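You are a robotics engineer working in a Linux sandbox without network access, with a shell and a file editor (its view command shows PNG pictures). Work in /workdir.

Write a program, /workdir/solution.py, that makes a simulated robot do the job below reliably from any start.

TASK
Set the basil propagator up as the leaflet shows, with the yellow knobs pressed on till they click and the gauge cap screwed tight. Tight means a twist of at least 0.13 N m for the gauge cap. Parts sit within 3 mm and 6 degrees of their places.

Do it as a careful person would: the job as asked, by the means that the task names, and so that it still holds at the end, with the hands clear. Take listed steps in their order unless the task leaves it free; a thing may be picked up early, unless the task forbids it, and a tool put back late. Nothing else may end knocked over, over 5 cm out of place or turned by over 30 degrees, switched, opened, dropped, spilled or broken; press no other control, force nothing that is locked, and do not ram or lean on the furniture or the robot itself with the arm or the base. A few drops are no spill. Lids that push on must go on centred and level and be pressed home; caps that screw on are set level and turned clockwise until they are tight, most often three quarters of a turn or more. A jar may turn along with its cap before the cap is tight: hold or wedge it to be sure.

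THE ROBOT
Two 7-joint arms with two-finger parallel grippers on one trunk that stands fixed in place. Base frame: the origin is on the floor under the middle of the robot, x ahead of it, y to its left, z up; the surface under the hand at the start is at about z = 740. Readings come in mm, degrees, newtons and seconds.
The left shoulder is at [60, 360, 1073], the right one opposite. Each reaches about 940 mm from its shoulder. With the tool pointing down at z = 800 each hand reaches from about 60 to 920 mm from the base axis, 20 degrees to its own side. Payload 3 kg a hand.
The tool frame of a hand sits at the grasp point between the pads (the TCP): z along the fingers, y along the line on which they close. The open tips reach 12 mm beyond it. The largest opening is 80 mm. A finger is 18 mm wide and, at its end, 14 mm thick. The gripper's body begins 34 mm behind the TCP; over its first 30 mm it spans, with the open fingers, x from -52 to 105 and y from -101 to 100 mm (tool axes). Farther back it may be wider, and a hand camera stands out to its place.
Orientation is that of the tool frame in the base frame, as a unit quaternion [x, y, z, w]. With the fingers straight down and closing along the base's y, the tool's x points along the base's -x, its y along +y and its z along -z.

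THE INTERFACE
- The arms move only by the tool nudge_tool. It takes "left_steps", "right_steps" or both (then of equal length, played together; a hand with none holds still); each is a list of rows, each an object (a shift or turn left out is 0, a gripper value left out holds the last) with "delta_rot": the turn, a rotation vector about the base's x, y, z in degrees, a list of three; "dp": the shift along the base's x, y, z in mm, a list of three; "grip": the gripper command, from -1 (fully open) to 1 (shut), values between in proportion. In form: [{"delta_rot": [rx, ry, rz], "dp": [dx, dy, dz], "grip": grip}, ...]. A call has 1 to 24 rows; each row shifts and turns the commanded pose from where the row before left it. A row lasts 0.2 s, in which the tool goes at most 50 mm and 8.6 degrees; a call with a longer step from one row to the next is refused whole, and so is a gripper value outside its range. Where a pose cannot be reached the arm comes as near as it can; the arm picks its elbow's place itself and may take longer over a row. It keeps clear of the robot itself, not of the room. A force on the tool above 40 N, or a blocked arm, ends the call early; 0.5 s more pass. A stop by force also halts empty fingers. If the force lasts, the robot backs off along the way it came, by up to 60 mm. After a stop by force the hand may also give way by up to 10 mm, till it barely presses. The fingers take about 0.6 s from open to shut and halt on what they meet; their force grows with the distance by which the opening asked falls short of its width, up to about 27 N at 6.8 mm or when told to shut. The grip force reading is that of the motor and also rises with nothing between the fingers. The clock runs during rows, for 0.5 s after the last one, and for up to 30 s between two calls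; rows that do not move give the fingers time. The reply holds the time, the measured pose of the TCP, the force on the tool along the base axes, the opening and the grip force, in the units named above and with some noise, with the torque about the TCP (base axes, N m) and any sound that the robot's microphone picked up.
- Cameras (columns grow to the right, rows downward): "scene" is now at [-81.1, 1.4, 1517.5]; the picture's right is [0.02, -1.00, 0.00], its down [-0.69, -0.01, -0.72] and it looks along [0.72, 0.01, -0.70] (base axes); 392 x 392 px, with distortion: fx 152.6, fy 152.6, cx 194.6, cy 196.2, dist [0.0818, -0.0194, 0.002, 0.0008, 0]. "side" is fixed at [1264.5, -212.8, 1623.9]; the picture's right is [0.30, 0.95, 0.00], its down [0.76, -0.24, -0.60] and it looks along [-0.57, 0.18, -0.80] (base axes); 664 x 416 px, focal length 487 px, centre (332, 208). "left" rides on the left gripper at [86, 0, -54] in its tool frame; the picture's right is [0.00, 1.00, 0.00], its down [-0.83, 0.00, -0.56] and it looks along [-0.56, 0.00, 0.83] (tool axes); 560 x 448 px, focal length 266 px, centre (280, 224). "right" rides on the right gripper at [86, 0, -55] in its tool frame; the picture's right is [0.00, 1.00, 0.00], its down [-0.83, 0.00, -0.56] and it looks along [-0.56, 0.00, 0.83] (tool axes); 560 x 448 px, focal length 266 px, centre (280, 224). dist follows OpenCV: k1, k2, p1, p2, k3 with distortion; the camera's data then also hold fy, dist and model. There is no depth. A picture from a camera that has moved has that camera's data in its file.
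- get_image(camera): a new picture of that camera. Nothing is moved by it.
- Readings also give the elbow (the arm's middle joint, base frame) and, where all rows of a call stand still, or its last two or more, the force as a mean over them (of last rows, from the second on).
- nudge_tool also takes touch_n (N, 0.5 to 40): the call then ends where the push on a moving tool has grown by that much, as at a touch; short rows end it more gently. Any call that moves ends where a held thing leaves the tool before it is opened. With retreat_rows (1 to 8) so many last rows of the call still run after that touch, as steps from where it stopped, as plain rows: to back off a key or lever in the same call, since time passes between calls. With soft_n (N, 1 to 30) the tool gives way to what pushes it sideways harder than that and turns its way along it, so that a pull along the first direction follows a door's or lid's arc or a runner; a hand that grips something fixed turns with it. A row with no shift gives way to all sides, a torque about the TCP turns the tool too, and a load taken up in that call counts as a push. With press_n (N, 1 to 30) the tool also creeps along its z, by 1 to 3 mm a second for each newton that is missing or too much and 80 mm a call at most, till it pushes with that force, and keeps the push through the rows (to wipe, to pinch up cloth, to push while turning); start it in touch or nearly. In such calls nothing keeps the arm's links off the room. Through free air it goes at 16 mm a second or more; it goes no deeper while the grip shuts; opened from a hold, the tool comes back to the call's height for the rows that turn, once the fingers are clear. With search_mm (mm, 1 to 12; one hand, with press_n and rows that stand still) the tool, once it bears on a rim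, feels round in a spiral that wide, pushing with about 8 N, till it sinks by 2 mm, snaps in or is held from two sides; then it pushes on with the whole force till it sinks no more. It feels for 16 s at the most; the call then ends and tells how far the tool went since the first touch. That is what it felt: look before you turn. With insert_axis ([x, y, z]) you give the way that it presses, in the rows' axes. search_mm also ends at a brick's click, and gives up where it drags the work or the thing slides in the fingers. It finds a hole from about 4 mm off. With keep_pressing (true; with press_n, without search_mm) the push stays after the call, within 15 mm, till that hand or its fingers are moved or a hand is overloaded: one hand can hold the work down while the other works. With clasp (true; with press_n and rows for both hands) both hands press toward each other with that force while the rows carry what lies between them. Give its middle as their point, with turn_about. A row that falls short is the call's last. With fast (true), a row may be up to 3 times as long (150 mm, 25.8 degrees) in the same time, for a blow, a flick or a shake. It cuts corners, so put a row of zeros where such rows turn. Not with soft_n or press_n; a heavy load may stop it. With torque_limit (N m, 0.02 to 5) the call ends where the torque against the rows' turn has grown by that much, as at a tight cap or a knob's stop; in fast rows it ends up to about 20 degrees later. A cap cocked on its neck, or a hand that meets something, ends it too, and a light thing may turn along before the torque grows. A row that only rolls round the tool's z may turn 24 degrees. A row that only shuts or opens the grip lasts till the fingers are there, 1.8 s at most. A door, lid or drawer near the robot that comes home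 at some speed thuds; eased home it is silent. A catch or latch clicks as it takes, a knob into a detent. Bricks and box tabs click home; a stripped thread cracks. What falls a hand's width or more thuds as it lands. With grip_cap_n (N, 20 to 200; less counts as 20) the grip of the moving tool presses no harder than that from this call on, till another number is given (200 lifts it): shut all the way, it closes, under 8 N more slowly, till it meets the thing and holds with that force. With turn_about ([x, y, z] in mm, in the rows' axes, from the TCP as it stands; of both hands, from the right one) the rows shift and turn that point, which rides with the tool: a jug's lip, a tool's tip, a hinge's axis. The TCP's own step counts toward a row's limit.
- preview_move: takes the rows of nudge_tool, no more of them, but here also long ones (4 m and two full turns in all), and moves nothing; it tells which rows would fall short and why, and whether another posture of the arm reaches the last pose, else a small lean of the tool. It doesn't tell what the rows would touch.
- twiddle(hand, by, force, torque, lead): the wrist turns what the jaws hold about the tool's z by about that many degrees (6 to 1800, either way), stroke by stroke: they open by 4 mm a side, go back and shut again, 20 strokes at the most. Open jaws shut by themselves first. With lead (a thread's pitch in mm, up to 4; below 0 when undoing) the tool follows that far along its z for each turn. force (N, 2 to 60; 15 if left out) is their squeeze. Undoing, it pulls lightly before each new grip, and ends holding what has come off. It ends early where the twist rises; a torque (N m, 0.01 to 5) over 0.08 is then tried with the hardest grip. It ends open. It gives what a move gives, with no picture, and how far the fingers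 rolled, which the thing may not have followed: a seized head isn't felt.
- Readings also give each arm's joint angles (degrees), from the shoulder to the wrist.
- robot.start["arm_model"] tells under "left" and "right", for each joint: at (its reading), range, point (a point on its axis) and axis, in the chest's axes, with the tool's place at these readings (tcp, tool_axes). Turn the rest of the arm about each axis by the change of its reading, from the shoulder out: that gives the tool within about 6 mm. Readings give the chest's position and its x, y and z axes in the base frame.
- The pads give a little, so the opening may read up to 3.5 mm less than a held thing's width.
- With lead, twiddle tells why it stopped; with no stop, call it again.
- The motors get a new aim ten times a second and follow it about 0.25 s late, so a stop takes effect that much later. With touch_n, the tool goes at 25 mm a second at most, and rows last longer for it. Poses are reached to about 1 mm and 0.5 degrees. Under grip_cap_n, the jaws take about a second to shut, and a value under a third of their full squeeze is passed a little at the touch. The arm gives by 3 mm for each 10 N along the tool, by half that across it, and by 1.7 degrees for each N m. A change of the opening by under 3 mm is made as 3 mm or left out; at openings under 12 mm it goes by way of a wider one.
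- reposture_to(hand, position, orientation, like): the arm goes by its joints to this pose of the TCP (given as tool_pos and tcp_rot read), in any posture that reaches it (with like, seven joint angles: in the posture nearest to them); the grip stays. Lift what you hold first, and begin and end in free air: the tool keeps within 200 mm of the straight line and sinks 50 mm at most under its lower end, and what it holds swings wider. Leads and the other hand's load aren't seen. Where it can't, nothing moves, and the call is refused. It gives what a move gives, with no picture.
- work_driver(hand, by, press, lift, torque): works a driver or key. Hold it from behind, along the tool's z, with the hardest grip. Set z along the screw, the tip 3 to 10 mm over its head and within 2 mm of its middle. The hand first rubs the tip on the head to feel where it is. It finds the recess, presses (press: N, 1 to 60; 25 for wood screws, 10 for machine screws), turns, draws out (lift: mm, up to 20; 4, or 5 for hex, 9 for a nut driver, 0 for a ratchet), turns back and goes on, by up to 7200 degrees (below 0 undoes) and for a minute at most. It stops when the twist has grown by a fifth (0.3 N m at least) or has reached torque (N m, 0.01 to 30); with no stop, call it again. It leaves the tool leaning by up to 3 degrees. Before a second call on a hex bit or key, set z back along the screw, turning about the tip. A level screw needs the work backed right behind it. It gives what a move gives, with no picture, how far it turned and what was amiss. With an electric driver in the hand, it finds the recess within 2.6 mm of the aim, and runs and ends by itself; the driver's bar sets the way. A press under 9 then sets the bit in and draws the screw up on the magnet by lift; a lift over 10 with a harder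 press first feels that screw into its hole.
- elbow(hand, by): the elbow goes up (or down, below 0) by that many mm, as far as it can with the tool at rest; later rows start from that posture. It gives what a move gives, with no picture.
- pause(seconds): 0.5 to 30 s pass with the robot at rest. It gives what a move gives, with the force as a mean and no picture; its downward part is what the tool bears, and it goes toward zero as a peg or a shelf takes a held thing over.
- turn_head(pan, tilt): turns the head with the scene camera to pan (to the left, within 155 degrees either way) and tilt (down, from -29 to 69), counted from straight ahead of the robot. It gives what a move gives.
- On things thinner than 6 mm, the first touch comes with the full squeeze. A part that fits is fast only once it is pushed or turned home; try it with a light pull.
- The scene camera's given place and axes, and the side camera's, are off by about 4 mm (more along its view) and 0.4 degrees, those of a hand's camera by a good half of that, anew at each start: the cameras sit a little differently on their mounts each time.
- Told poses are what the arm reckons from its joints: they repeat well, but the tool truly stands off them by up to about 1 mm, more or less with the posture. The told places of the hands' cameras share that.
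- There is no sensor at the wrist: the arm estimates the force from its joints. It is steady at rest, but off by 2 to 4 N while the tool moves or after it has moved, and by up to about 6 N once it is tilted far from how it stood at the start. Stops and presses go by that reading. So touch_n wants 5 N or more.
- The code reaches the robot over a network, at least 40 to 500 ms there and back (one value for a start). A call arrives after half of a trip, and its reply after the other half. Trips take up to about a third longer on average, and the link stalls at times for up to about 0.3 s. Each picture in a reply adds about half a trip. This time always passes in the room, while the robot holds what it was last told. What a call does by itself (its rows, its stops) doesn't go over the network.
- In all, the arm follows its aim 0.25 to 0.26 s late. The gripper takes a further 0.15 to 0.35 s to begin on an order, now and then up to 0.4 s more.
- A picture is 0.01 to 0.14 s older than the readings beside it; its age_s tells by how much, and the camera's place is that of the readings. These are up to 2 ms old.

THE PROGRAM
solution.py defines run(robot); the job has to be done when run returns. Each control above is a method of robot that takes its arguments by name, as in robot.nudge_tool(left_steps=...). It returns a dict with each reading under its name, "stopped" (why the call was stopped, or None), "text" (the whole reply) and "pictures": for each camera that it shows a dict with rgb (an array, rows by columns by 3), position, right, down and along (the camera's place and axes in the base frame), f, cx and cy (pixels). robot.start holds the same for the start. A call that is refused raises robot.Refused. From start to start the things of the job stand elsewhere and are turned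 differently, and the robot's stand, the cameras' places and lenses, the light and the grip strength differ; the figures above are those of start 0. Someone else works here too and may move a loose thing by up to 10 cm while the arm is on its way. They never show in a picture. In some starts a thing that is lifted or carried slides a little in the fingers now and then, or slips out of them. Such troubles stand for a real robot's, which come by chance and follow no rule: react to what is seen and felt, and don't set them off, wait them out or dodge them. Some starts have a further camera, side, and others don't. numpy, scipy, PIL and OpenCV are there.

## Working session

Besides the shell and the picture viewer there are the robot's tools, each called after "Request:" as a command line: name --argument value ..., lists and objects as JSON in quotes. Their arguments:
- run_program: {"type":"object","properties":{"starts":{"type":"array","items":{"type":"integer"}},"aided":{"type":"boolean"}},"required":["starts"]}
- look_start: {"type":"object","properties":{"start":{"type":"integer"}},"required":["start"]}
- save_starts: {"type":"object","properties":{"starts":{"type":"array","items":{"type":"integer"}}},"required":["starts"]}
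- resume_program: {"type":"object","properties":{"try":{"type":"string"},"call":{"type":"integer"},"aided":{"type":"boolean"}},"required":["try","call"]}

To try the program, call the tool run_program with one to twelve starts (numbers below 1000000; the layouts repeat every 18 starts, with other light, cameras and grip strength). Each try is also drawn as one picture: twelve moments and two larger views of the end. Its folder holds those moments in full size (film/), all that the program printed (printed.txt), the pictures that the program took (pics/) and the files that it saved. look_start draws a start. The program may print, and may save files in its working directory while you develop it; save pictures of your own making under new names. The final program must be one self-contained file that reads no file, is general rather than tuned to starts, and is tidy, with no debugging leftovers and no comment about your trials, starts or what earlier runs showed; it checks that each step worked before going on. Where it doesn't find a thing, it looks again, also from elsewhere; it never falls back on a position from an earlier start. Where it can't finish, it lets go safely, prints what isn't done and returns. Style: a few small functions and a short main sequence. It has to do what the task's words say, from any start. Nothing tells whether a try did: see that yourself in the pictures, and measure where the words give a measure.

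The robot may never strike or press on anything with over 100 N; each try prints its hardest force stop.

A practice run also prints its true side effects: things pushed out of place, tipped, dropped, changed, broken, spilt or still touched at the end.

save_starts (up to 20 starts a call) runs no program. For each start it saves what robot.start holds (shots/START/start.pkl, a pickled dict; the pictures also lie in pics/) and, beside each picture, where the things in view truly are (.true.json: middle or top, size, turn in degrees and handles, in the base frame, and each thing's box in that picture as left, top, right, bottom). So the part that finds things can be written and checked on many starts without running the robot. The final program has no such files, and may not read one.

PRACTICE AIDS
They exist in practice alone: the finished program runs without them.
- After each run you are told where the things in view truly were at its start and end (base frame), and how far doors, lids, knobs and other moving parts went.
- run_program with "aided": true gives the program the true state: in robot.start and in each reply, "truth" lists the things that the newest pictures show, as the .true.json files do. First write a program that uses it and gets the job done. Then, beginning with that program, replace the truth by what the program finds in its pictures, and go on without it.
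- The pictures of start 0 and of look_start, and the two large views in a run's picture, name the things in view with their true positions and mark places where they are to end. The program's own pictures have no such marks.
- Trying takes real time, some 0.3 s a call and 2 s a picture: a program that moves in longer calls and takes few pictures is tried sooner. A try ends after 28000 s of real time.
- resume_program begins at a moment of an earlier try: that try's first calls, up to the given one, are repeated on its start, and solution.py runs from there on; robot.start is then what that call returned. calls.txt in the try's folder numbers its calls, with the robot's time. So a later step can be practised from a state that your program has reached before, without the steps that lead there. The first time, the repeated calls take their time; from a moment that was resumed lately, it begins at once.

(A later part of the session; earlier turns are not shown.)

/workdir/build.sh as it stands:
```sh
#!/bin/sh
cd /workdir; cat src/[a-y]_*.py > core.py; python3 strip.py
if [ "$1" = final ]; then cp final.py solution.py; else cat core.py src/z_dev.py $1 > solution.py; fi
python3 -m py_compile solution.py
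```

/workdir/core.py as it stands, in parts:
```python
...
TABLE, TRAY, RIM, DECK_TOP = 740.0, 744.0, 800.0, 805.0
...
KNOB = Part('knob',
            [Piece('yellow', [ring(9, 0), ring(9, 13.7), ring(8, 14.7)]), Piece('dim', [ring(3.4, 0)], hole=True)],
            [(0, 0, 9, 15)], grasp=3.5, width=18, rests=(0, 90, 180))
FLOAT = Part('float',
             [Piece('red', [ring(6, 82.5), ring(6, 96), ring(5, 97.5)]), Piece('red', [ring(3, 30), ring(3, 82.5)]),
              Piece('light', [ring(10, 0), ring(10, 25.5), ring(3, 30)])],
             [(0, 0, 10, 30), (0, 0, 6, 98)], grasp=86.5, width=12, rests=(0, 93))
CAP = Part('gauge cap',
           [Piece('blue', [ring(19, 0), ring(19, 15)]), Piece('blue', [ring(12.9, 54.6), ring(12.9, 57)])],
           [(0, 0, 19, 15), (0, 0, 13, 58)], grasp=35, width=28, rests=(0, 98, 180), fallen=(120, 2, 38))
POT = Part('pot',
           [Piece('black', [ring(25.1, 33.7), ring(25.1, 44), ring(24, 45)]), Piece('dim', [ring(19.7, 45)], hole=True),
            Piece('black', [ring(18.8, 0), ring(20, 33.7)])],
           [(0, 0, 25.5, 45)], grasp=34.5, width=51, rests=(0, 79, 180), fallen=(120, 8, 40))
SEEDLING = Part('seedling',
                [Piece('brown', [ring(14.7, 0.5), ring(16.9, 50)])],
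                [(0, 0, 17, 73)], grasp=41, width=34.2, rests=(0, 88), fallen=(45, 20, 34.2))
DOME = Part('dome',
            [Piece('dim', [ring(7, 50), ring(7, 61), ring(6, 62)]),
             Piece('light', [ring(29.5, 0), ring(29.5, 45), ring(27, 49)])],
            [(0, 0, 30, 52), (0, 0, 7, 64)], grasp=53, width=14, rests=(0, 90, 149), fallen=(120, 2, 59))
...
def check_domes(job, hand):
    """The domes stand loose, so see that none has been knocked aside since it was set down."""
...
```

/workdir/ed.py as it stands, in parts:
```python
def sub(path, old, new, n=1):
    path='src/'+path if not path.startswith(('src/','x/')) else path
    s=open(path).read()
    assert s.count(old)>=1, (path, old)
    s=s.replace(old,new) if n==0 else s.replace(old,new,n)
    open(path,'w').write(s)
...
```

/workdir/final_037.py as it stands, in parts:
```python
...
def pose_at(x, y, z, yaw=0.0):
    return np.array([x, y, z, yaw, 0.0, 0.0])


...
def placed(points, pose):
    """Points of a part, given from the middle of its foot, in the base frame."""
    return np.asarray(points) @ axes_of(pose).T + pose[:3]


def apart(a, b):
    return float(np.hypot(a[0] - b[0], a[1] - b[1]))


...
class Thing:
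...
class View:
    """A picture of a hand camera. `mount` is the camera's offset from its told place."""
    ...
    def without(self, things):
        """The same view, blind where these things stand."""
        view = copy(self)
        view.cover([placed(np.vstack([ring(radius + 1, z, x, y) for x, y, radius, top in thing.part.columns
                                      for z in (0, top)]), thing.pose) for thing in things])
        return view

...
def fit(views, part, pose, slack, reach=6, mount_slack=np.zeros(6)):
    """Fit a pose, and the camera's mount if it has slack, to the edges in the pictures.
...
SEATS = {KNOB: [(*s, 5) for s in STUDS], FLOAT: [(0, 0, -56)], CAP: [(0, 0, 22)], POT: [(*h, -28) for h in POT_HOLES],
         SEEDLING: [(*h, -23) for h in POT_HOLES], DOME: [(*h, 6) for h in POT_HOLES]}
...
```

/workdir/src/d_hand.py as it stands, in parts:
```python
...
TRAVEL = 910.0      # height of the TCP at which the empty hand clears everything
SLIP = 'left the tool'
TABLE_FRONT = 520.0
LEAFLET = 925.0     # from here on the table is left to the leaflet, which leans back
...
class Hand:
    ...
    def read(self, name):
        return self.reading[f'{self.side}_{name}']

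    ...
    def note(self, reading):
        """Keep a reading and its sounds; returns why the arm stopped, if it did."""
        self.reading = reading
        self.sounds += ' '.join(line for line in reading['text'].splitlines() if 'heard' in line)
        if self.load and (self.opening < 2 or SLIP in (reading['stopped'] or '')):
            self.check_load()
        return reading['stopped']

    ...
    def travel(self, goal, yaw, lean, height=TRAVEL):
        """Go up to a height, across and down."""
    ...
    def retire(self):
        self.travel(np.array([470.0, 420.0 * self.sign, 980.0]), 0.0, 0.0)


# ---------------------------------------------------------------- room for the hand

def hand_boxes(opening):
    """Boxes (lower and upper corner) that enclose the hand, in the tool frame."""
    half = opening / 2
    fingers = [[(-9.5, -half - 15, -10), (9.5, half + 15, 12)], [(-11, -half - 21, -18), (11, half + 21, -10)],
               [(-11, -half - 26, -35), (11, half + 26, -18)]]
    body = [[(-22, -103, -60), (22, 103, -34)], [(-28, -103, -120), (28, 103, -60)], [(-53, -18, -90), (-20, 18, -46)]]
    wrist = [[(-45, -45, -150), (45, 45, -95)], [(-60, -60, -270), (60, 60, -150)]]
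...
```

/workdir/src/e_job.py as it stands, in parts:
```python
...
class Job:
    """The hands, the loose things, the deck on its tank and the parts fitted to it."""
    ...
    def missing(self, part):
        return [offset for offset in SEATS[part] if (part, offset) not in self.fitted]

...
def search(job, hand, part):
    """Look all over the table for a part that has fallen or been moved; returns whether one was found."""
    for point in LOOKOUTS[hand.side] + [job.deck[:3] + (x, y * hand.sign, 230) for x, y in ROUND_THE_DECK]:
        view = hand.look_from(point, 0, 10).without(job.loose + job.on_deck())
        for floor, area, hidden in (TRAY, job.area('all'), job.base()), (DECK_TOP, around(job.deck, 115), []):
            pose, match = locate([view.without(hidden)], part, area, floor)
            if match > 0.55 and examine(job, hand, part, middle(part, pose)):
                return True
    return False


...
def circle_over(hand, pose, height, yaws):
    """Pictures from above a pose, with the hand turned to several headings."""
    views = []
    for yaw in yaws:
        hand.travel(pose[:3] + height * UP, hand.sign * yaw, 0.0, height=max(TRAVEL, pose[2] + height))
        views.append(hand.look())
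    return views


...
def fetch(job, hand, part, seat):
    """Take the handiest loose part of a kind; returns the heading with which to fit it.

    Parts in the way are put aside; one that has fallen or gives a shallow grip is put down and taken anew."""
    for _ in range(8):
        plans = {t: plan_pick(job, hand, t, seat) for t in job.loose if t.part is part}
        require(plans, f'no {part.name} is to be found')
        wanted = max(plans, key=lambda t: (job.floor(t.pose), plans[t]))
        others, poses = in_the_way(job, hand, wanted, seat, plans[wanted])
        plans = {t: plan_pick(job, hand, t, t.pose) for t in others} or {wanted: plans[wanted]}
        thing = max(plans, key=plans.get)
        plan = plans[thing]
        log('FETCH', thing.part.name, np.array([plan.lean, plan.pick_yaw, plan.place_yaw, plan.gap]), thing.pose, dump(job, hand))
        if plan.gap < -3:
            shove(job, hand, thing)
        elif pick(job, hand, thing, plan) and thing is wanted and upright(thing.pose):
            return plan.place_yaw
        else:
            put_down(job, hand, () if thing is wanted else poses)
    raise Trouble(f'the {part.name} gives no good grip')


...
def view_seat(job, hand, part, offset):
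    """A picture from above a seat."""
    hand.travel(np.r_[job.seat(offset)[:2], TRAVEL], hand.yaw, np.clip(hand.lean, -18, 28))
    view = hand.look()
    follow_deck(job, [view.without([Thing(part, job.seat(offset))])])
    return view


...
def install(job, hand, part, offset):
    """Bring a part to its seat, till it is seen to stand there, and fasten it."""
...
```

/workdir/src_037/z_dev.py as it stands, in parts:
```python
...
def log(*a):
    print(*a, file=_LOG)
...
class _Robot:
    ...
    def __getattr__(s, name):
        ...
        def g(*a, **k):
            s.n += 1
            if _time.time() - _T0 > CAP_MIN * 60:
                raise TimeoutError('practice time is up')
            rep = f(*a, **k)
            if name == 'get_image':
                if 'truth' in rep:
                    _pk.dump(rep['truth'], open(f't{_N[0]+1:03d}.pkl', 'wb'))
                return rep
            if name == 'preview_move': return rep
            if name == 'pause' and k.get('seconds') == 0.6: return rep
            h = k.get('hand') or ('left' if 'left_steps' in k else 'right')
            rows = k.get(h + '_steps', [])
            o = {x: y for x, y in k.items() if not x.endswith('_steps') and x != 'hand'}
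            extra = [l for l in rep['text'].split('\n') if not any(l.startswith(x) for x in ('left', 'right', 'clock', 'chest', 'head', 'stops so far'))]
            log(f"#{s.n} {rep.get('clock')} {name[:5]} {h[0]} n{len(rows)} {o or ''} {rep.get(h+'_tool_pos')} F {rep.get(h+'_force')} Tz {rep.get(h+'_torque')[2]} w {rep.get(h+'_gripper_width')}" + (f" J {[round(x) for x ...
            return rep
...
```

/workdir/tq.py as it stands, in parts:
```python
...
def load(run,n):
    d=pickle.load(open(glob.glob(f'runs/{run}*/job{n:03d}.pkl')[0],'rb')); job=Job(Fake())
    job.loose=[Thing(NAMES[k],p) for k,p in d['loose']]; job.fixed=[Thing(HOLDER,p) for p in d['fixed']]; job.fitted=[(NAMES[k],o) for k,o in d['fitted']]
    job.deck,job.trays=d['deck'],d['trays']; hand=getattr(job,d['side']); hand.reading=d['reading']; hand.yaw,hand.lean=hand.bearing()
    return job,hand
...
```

```bash
cd /workdir; cat > t_z.py <<'E'
import pickle, glob, numpy as np, cv2, sys
import final_037 as S
from multiprocessing import Pool
np.set_printoptions(precision=1, suppress=True, linewidth=200)
def fits(d):
    f=open(d+'/fits.pkl','rb'); out=[]
    try:
        while True: out.append(pickle.load(f))
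    except EOFError: return out
def view(d,n,mount):
    v=pickle.load(open(f'{d}/v{n:03d}.pkl','rb')); p=dict(v['pic']); p['rgb']=cv2.imdecode(p['rgb'],1)
    return S.View(p,v['tcp'],v['axes'],v['opening'],mount.copy())
def one(d):
    F=fits(d); res=[]; domes=[]
    for a,b in zip(F,F[1:]):
        if a[1]=='deck' and b[1] in('dome','pot') and a[0]==b[0] and len(a[0])==1:
            v=view(d,a[0][0],a[5]); deck0=a[2]; part={'dome':S.DOME,'pot':S.POT}[b[1]]
            off=min(S.SEATS[part],key=lambda o:S.apart(S.placed(o,a[3]),b[2]))
            if part is S.DOME and off not in domes: domes.append(off)
            kinds=(S.KNOB,S.CAP,S.POT)+((S.SEEDLING,) if part is S.DOME else ())
            th=[S.Thing(p,S.pose_at(*S.placed(o,deck0))) for p in kinds for o in S.SEATS[p]]+[S.Thing(S.DOME,S.pose_at(*S.placed(o,deck0))) for o in domes]
            dk,m=S.fit([v.without(th)],S.DECK,deck0,[3,3,2,1.5,0,0],10)
            seat=S.pose_at(*S.placed(off,dk)); pose,mm=S.fit([v],S.DOME if part is S.DOME else S.POT_RIM,seat,S.SHIFT,8)
            res.append((b[1]=='dome',S.apart(b[3],b[2]),S.apart(pose,seat),dk[2]-800,m,a[4],mm,b[4]))
    return d,np.array(res)
if __name__=='__main__':
    with Pool(4) as p: R=p.map(one,sorted(glob.glob('runs/03[46]_start*')))
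    for d,r in R:
        k=r[:,0]==1; print(d[5:],'dome old',r[k,1],'new',r[k,2],'dz',r[k,3])
    r=np.vstack([r for _,r in R])
    for k,n in((1,'dome'),(0,'pot')):
        q=r[r[:,0]==k]; print(n,len(q)); print(np.percentile(q[:,1:],[0,5,50,95,100],axis=0).round(2).tolist())
E
timeout 560 python t_z.py
```

```text
034_start284 dome old [1.2 0.9 0.2 0.7] new [1.  0.9 0.2 0.6] dz [-0.5 -0.1 -0.2 -0.4]
034_start285 dome old [1.7 1.4 0.5 1.5] new [1.7 1.4 0.5 1.5] dz [-0.  -0.   0.1  0.3]
034_start286 dome old [0.9 0.7 0.5 1. ] new [0.8 0.4 0.6 0.9] dz [-0.2 -0.4 -0.1 -0.2]
034_start287 dome old [0.6 1.1 1.  1.8] new [0.7 1.2 1.  1.6] dz [-0.2 -0.4 -0.1 -0.5]
034_start288 dome old [0.7 1.2 0.3 0.1] new [0.4 1.4 0.3 0.1] dz [-0.4 -0.3 -0.  -0. ]
034_start289 dome old [0.8 0.4 0.9 1.9] new [0.8 0.4 0.8 2.1] dz [ 0.  -0.1 -0.1 -0.4]
034_start290 dome old [0.3 1.  1.6 1.4] new [0.2 1.1 1.6 1.5] dz [-0.2 -0.3 -0.1 -0.4]
034_start291 dome old [0.6 1.6 0.8 1. ] new [0.5 1.6 0.8 1. ] dz [-0.2 -0.2 -0.  -0.2]
034_start292 dome old [2.  1.7 1.6 0.5] new [2.  1.6 1.6 0.5] dz [-0.1  0.2  0.1 -0.1]
034_start293 dome old [1.  2.3 2.2 1.2] new [1.1 2.3 2.2 1.2] dz [-0.1 -0.  -0.  -0.2]
034_start294 dome old [0.8 0.3 0.9 0.3] new [0.9 0.6 0.9 0.6] dz [-0.2 -0.3 -0.1 -0.6]
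034_start295 dome old [0.7 1.1 2.1 1.1] new [0.7 1.1 2.1 1.1] dz [-0.  -0.2  0.  -0.2]
036_start306 dome old [1.4 0.5 0.4 0.5 0.4 1.5 0.5 0.5] new [1.3 0.5 0.4 0.5 0.4 1.4 0.6 0.4] dz [ 0.1  0.  -0.1 -0.1  0.1  0.2 -0.1  0.1]
036_start307 dome old [0.9 0.5 1.2 0.5 1.4 1.1 0.4 0.5] new [1.  0.7 1.2 0.5 1.3 1.1 0.7 0.5] dz [-0.2 -0.2 -0.1 -0.2  0.   0.  -0.3 -0.3]
036_start308 dome old [0.9 0.5 1.2 0.2 1.  0.7 0.5 0.2] new [0.8 0.9 1.2 0.4 1.1 0.7 0.8 0.4] dz [-0.3 -0.5 -0.1 -0.5 -0.4  0.  -0.6 -0.4]
036_start309 dome old [1.2 0.7 1.6 1.2 1.6 1.  0.7 1.1] new [1.1 0.8 1.7 1.1 1.7 1.  0.8 1.1] dz [-0.1 -0.3 -0.  -0.2 -0.   0.2 -0.1  0. ]
036_start310 dome old [0.9 0.8 1.6 0.9 1.7 1.2 0.9 0.9] new [1.  1.  1.6 0.7 1.7 1.2 1.  0.7] dz [-0.2 -0.4 -0.1 -0.5 -0.   0.1 -0.1 -0.4]
036_start311 dome old [0.8 1.8 1.  0.2 1.  0.9 2.  0.2] new [0.8 1.7 1.  0.4 1.  1.  1.8 0.3] dz [-0.1  0.1 -0.   0.3  0.1  0.2  0.1  0.1]
036_start312 dome old [0.9 1.8 1.3 3.4 1.3 0.9 0.8 1.9 1.3] new [0.8 1.9 1.2 3.4 1.2 0.9 0.7 1.8 1.2] dz [-0.3  0.2 -0.1 -0.1 -0.2 -0.3 -0.1 -0.1 -0.3]
036_start313 dome old [0.9 0.8 0.3 1.1 0.4 0.7 0.7 1.1] new [0.7 0.7 0.3 1.3 0.4 0.8 0.7 1.2] dz [-0.3 -0.6 -0.1 -0.6 -0.1  0.2 -0.4 -0.5]
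036_start314 dome old [0.4 0.5 1.7 0.7 1.7 0.6 0.5 0.7] new [0.5 0.5 1.7 0.7 1.8 0.6 0.5 0.8] dz [-0.1 -0.  -0.  -0.3 -0.2  0.  -0.  -0.3]
036_start315 dome old [1.6 0.3 1.7 0.7 1.3 1.5 0.2 0.7] new [1.4 0.5 1.6 1.3 1.2 1.5 0.7 1.3] dz [-0.4 -0.3 -0.2 -1.1 -0.7  0.1 -0.7 -1. ]
036_start316 dome old [0.8 1.  0.2 0.9 0.2 1.  1.1 0.9] new [0.8 1.  0.2 1.  0.2 1.  1.  1. ] dz [-0.  -0.2  0.   0.1  0.   0.1 -0.2  0. ]
036_start317 dome old [0.5 0.6 1.  0.9 1.  0.6 0.9 0.9] new [0.5 0.5 0.9 0.6 0.8 0.7 0.6 0.6] dz [ 0.  -0.3 -0.4 -0.9 -0.5  0.3 -0.6 -1. ]
dome 145
[[0.11, 0.11, -1.1, 0.96, 0.95, 0.05, 0.05], [0.24, 0.3, -0.62, 0.98, 0.97, 0.61, 0.63], [0.9, 0.91, -0.13, 1.0, 1.0, 0.77, 0.77], [1.84, 1.83, 0.18, 1.0, 1.0, 0.88, 0.88], [3.4, 3.43, 0.31, 1.0, 1.0, 0.93, 0.93]]
pot 99
[[0.14, 0.11, -0.98, 0.95, 0.87, 0.11, 0.1], [0.27, 0.18, -0.69, 0.99, 0.89, 0.98, 0.98], [1.02, 1.0, -0.15, 1.0, 0.95, 1.0, 1.0], [1.75, 1.74, 0.12, 1.0, 1.0, 1.0, 1.0], [2.5, 2.58, 4.35, 1.0, 1.0, 1.0, 1.0]]
```

```bash
cd /workdir; python - <<'E'
from ed import *
sub('d_hand.py', """        self.travel(np.array([470.0, 420.0 * self.sign, 980.0]), 0.0, 0.0)
""", """        self.travel(np.array([470.0, 420.0 * self.sign, 980.0]), 0.0, 0.0)

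    def untwist(self):
        \"\"\"Close to the shoulder the upper arm can twist round, which puts the told poses off; undo that.\"\"\"
        if abs(self.read('joint angles')[2]) > 80:
            log('UNTWIST', self.side, self.read('joint angles'))
            self.retire()
            with suppress(self.robot.Refused):
                self.note(self.robot.reposture_to(hand=self.side, position=self.read('tool_pos'),
                                                  orientation=self.read('tcp_rot'), like=ELBOW_UP))
""")
sub('d_hand.py', "SLIP = 'left the tool'\n", "ELBOW_UP = [0, 0, 0, 135, 0, 50, 0]\nSLIP = 'left the tool'\n")
sub('e_job.py', """returns whether one was found.\"\"\"
""", """returns whether one was found.\"\"\"
    hand.untwist()
""")
sub('e_job.py', """    views = []
    for yaw in yaws:
""", """    hand.untwist()
    views = []
    for yaw in yaws:
""")
sub('e_job.py', """    for _ in range(8):
""", """    for _ in range(8):
        hand.untwist()
""")
sub('e_job.py', """    hand.travel(np.r_[job.seat(offset)[:2], TRAVEL], hand.yaw, np.clip(hand.lean, -18, 28))
""", """    yaw, lean = hand.yaw, np.clip(hand.lean, -18, 28)
    hand.untwist()
    hand.travel(np.r_[job.seat(offset)[:2], TRAVEL], yaw, lean)
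""")
sub('z_dev.py', """(f" J {[round(x) for x in rep[h+'_joint angles']]}" if abs(rep[h+'_joint angles'][4]) > 110 or rep[h+'_joint angles'][5] < 0 else '')""", """f" J {[round(x) for x in rep[h+'_joint angles']]}" """)
E
diff -r src_037 src | cut -c1-170
cat > x_resume.py <<'E'


def _go(robot):
    """Rebuild the job's state at this moment of the earlier try and carry on from the mishap."""
    job = Job(robot); hand = job.right
    hand.mount[:] = [1.56, -0.93, 1.09, 0.22, 0.19, 0.08]
    job.deck = pose_at(638.32, -44.67, 800, -89.64)
    job.trays = {'left': pose_at(742, 244, TRAY, 3), 'right': pose_at(723, -357, TRAY, -1)}
    job.fitted = [(p, o) for p in (KNOB, FLOAT, CAP, POT) for o in SEATS[p]] + [(SEEDLING, o) for o in SEATS[SEEDLING] if job.seat(o)[0] > 640]
    job.loose = [Thing(DOME, pose_at(x, y, TRAY)) for x, y in ((605, -439), (683, -441), (761, -442), (839, -444))] + [Thing(SEEDLING, pose_at(841, -359, TRAY))]
    search(job, hand, SEEDLING)
    for part in (SEEDLING, DOME):
        for offset in sorted(job.missing(part), key=lambda o: -apart(job.seat(o), hand.shoulder)):
            install(job, hand, part, offset)
    check_domes(job, hand); hand.retire(); print('done')
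_run = _go
E
./build.sh x_resume.py
```

```text
diff -r src_037/d_hand.py src/d_hand.py
5a6
> ELBOW_UP = [0, 0, 0, 135, 0, 50, 0]
209a211,219
> 
>     def untwist(self):
>         """Close to the shoulder the upper arm can twist round, which puts the told poses off; undo that."""
>         if abs(self.read('joint angles')[2]) > 80:
>             log('UNTWIST', self.side, self.read('joint angles'))
>             self.retire()
>             with suppress(self.robot.Refused):
>                 self.note(self.robot.reposture_to(hand=self.side, position=self.read('tool_pos'),
>                                                   orientation=self.read('tcp_rot'), like=ELBOW_UP))
diff -r src_037/e_job.py src/e_job.py
108a109
>     hand.untwist()
132a134
>     hand.untwist()
355a358
>         hand.untwist()
434c437,439
<     hand.travel(np.r_[job.seat(offset)[:2], TRAVEL], hand.yaw, np.clip(hand.lean, -18, 28))
---
>     yaw, lean = hand.yaw, np.clip(hand.lean, -18, 28)
>     hand.untwist()
>     hand.travel(np.r_[job.seat(offset)[:2], TRAVEL], yaw, lean)
diff -r src_037/z_dev.py src/z_dev.py
71c71
<             log(f"#{s.n} {rep.get('clock')} {name[:5]} {h[0]} n{len(rows)} {o or ''} {rep.get(h+'_tool_pos')} F {rep.get(h+'_force')} Tz {rep.get(h+'_torque')[2]} w {re
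---
>             log(f"#{s.n} {rep.get('clock')} {name[:5]} {h[0]} n{len(rows)} {o or ''} {rep.get(h+'_tool_pos')} F {rep.get(h+'_force')} Tz {rep.get(h+'_torque')[2]} w {reTraceback (most recent call last):
  File "/workdir/strip.py", line 7, in <module>
    assert calls <= {'round', 'np.array', 'dump', 'hand.read', 'tilt_of', 'hand.bearing'} or all('split' in c for c in calls), calls
           ^^^^^^^^^^^^^^^^^^^^^^^^^^^^^^^^^^^^^^^^^^^^^^^^^^^^^^^^^^^^^^^^^^^^^^^^^^^^^^^^^^^^^^^^^^^^^^^^^^^^^^^^^^^^^^^^^^
AssertionError: {'self.read'}
```

Request:
resume_program --try "038_start1024" --call 584

```text
start 1024: the program ran to its end; ended at 1517 s after 206 calls; force stops 0; side effects: none; picture: runs/040_start1024/film.png
truly, at the start (base frame, mm): propagator tank middle [791.0, -49.0, 778.0], turned -16.0 degrees; planting deck middle [684.0, 241.0, 758.0], turned -87.0 degrees; level float middle [861.0, 300.0, 796.0], turned -87.0 degrees; seedling pot middle [609.0, -272.0, 766.0], turned -91.0 degrees; basil seedling middle [607.0, -354.0, 780.0], turned 179.0 degrees; clear dome middle [605.0, -439.0, 776.0], turned -91.0 degrees; seedling pot middle [686.0, -274.0, 766.0], turned -91.0 degrees; basil seedling middle [685.0, -356.0, 780.0], turned -146.0 degrees; clear dome middle [683.0, -441.0, 776.0], turned -91.0 degrees; seedling pot middle [764.0, -275.0, 766.0], turned -91.0 degrees; basil seedling middle [763.0, -357.0, 780.0], turned -111.0 degrees; clear dome middle [761.0, -442.0, 776.0], turned -91.0 degrees; seedling pot middle [842.0, -277.0, 766.0], turned -91.0 degrees; basil seedling middle [841.0, -359.0, 780.0], turned -76.0 degrees; clear dome middle [839.0, -444.0, 776.0], turned -91.0 degrees; locking knob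 middle [828.0, 370.0, 751.0], turned -85.0 degrees
truly, at the end (base frame, mm): propagator tank middle [637.0, -44.0, 778.0], turned 90.0 degrees; planting deck middle [638.0, -45.0, 814.0], turned -90.0 degrees; seedling pot middle [679.0, -97.0, 794.0], turned -68.0 degrees; basil seedling middle [680.0, 7.0, 811.0], turned -161.0 degrees; clear dome middle [596.0, -98.0, 838.0], turned -57.0 degrees; seedling pot middle [597.0, 8.0, 794.0], turned -58.0 degrees; basil seedling middle [680.0, -99.0, 811.0], turned -164.0 degrees; clear dome middle [597.0, 8.0, 838.0], turned -49.0 degrees; seedling pot middle [597.0, -98.0, 794.0], turned -152.0 degrees; basil seedling middle [597.0, 8.0, 811.0], turned -26.0 degrees; clear dome middle [680.0, -98.0, 838.0], turned -60.0 degrees; seedling pot middle [680.0, 8.0, 794.0], turned -116.0 degrees; basil seedling middle [597.0, -99.0, 811.0], turned -70.0 degrees; clear dome middle [680.0, 8.0, 838.0], turned -54.0 degrees; locking knob middle [569.0, 59.0, 814.0], turned 155.0 degrees; locking knob middle [706.0, -147.0, 814.0], turned -90.0 degrees
done
```

```bash
cd /workdir; grep -A6 UNTWIST runs/040_start1024/log.txt | cut -c1-200; sed -i "s/'hand.read',/'hand.read', 'self.read',/" strip.py; ./build.sh; cp -r src src_041; cat st.py | head -40
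```

```text
UNTWIST right [-96.2, 8.1, 108.8, 135.2, -15.5, 39.0, 23.3]
#1 1145.0 nudge r n9  [469.4, -420.2, 979.7] F [-1.6, 0.7, -1.4] Tz 0.0 w 44.2 J [-126, 33, 117, 148, -36, 54, 19] 
#2 1149.7 repos r n0 {'position': [469.4, -420.2, 979.7], 'orientation': [0.002, 1.0, 0.002, 0.002], 'like': [0, 0, 0, 135, 0, 50, 0]} [469.3, -420.6, 978.9] F [-0.4, 0.5, 0.0] Tz -0.14 w 44.2 J [-6, 
#3 1152.3 nudge r n9  [573.8, -249.5, 1002.1] F [-0.8, -0.4, -0.2] Tz 0.06 w 44.2 J [3, -3, 10, 136, -3, 37, 15] 
  look 1 right tcp [ 573.7 -249.9 1002.2] yaw 0 lean 10 w 44.2
  locate seedling v[1] floor 744.0 [ 760.9 -356.3  745.4    0.    -0.6   -0.3] 1.0 tilt 1 low 745.8
#6 1157.4 nudge r n9  [733.1, -346.5, 910.5] F [-0.7, -0.9, 0.3] Tz 0.04 w 44.2 J [0, 28, 2, 106, -8, 36, 26] 
undefined set()
unused {'_', '__init__'}
 unused in slide_tank {'job'}
long [] lines 1496
import sys,glob,re
# per run: slides, troubles, force stops
for f in sorted(sum((glob.glob(f'runs/{a}*/log.txt') for a in sys.argv[1:]),[])):
    print('==',f.split('/')[1]); cur='deck'; n=0
    for l in open(f):
        if l.startswith('INSTALL'): cur=l.split()[1]; n+=1
        if l.startswith('in hand'):
            v=[float(x) for x in re.findall(r'-?\d+\.?\d*(?:e-?\d+)?',l)]
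            if max(map(abs,v[:3]))>2.6 or v[-1]<0.45: print('  ',n,cur,re.sub(' +',' ',l.strip()))
        if re.match(r'TROUBLE|NOT SEATED \[|push on top|Traceback',l): print('  ',n,cur,l.strip()[:150])
        if l.startswith('#') and re.search('passed its limit|blocked',l): print('  ',n,cur,l.strip()[:330])
```

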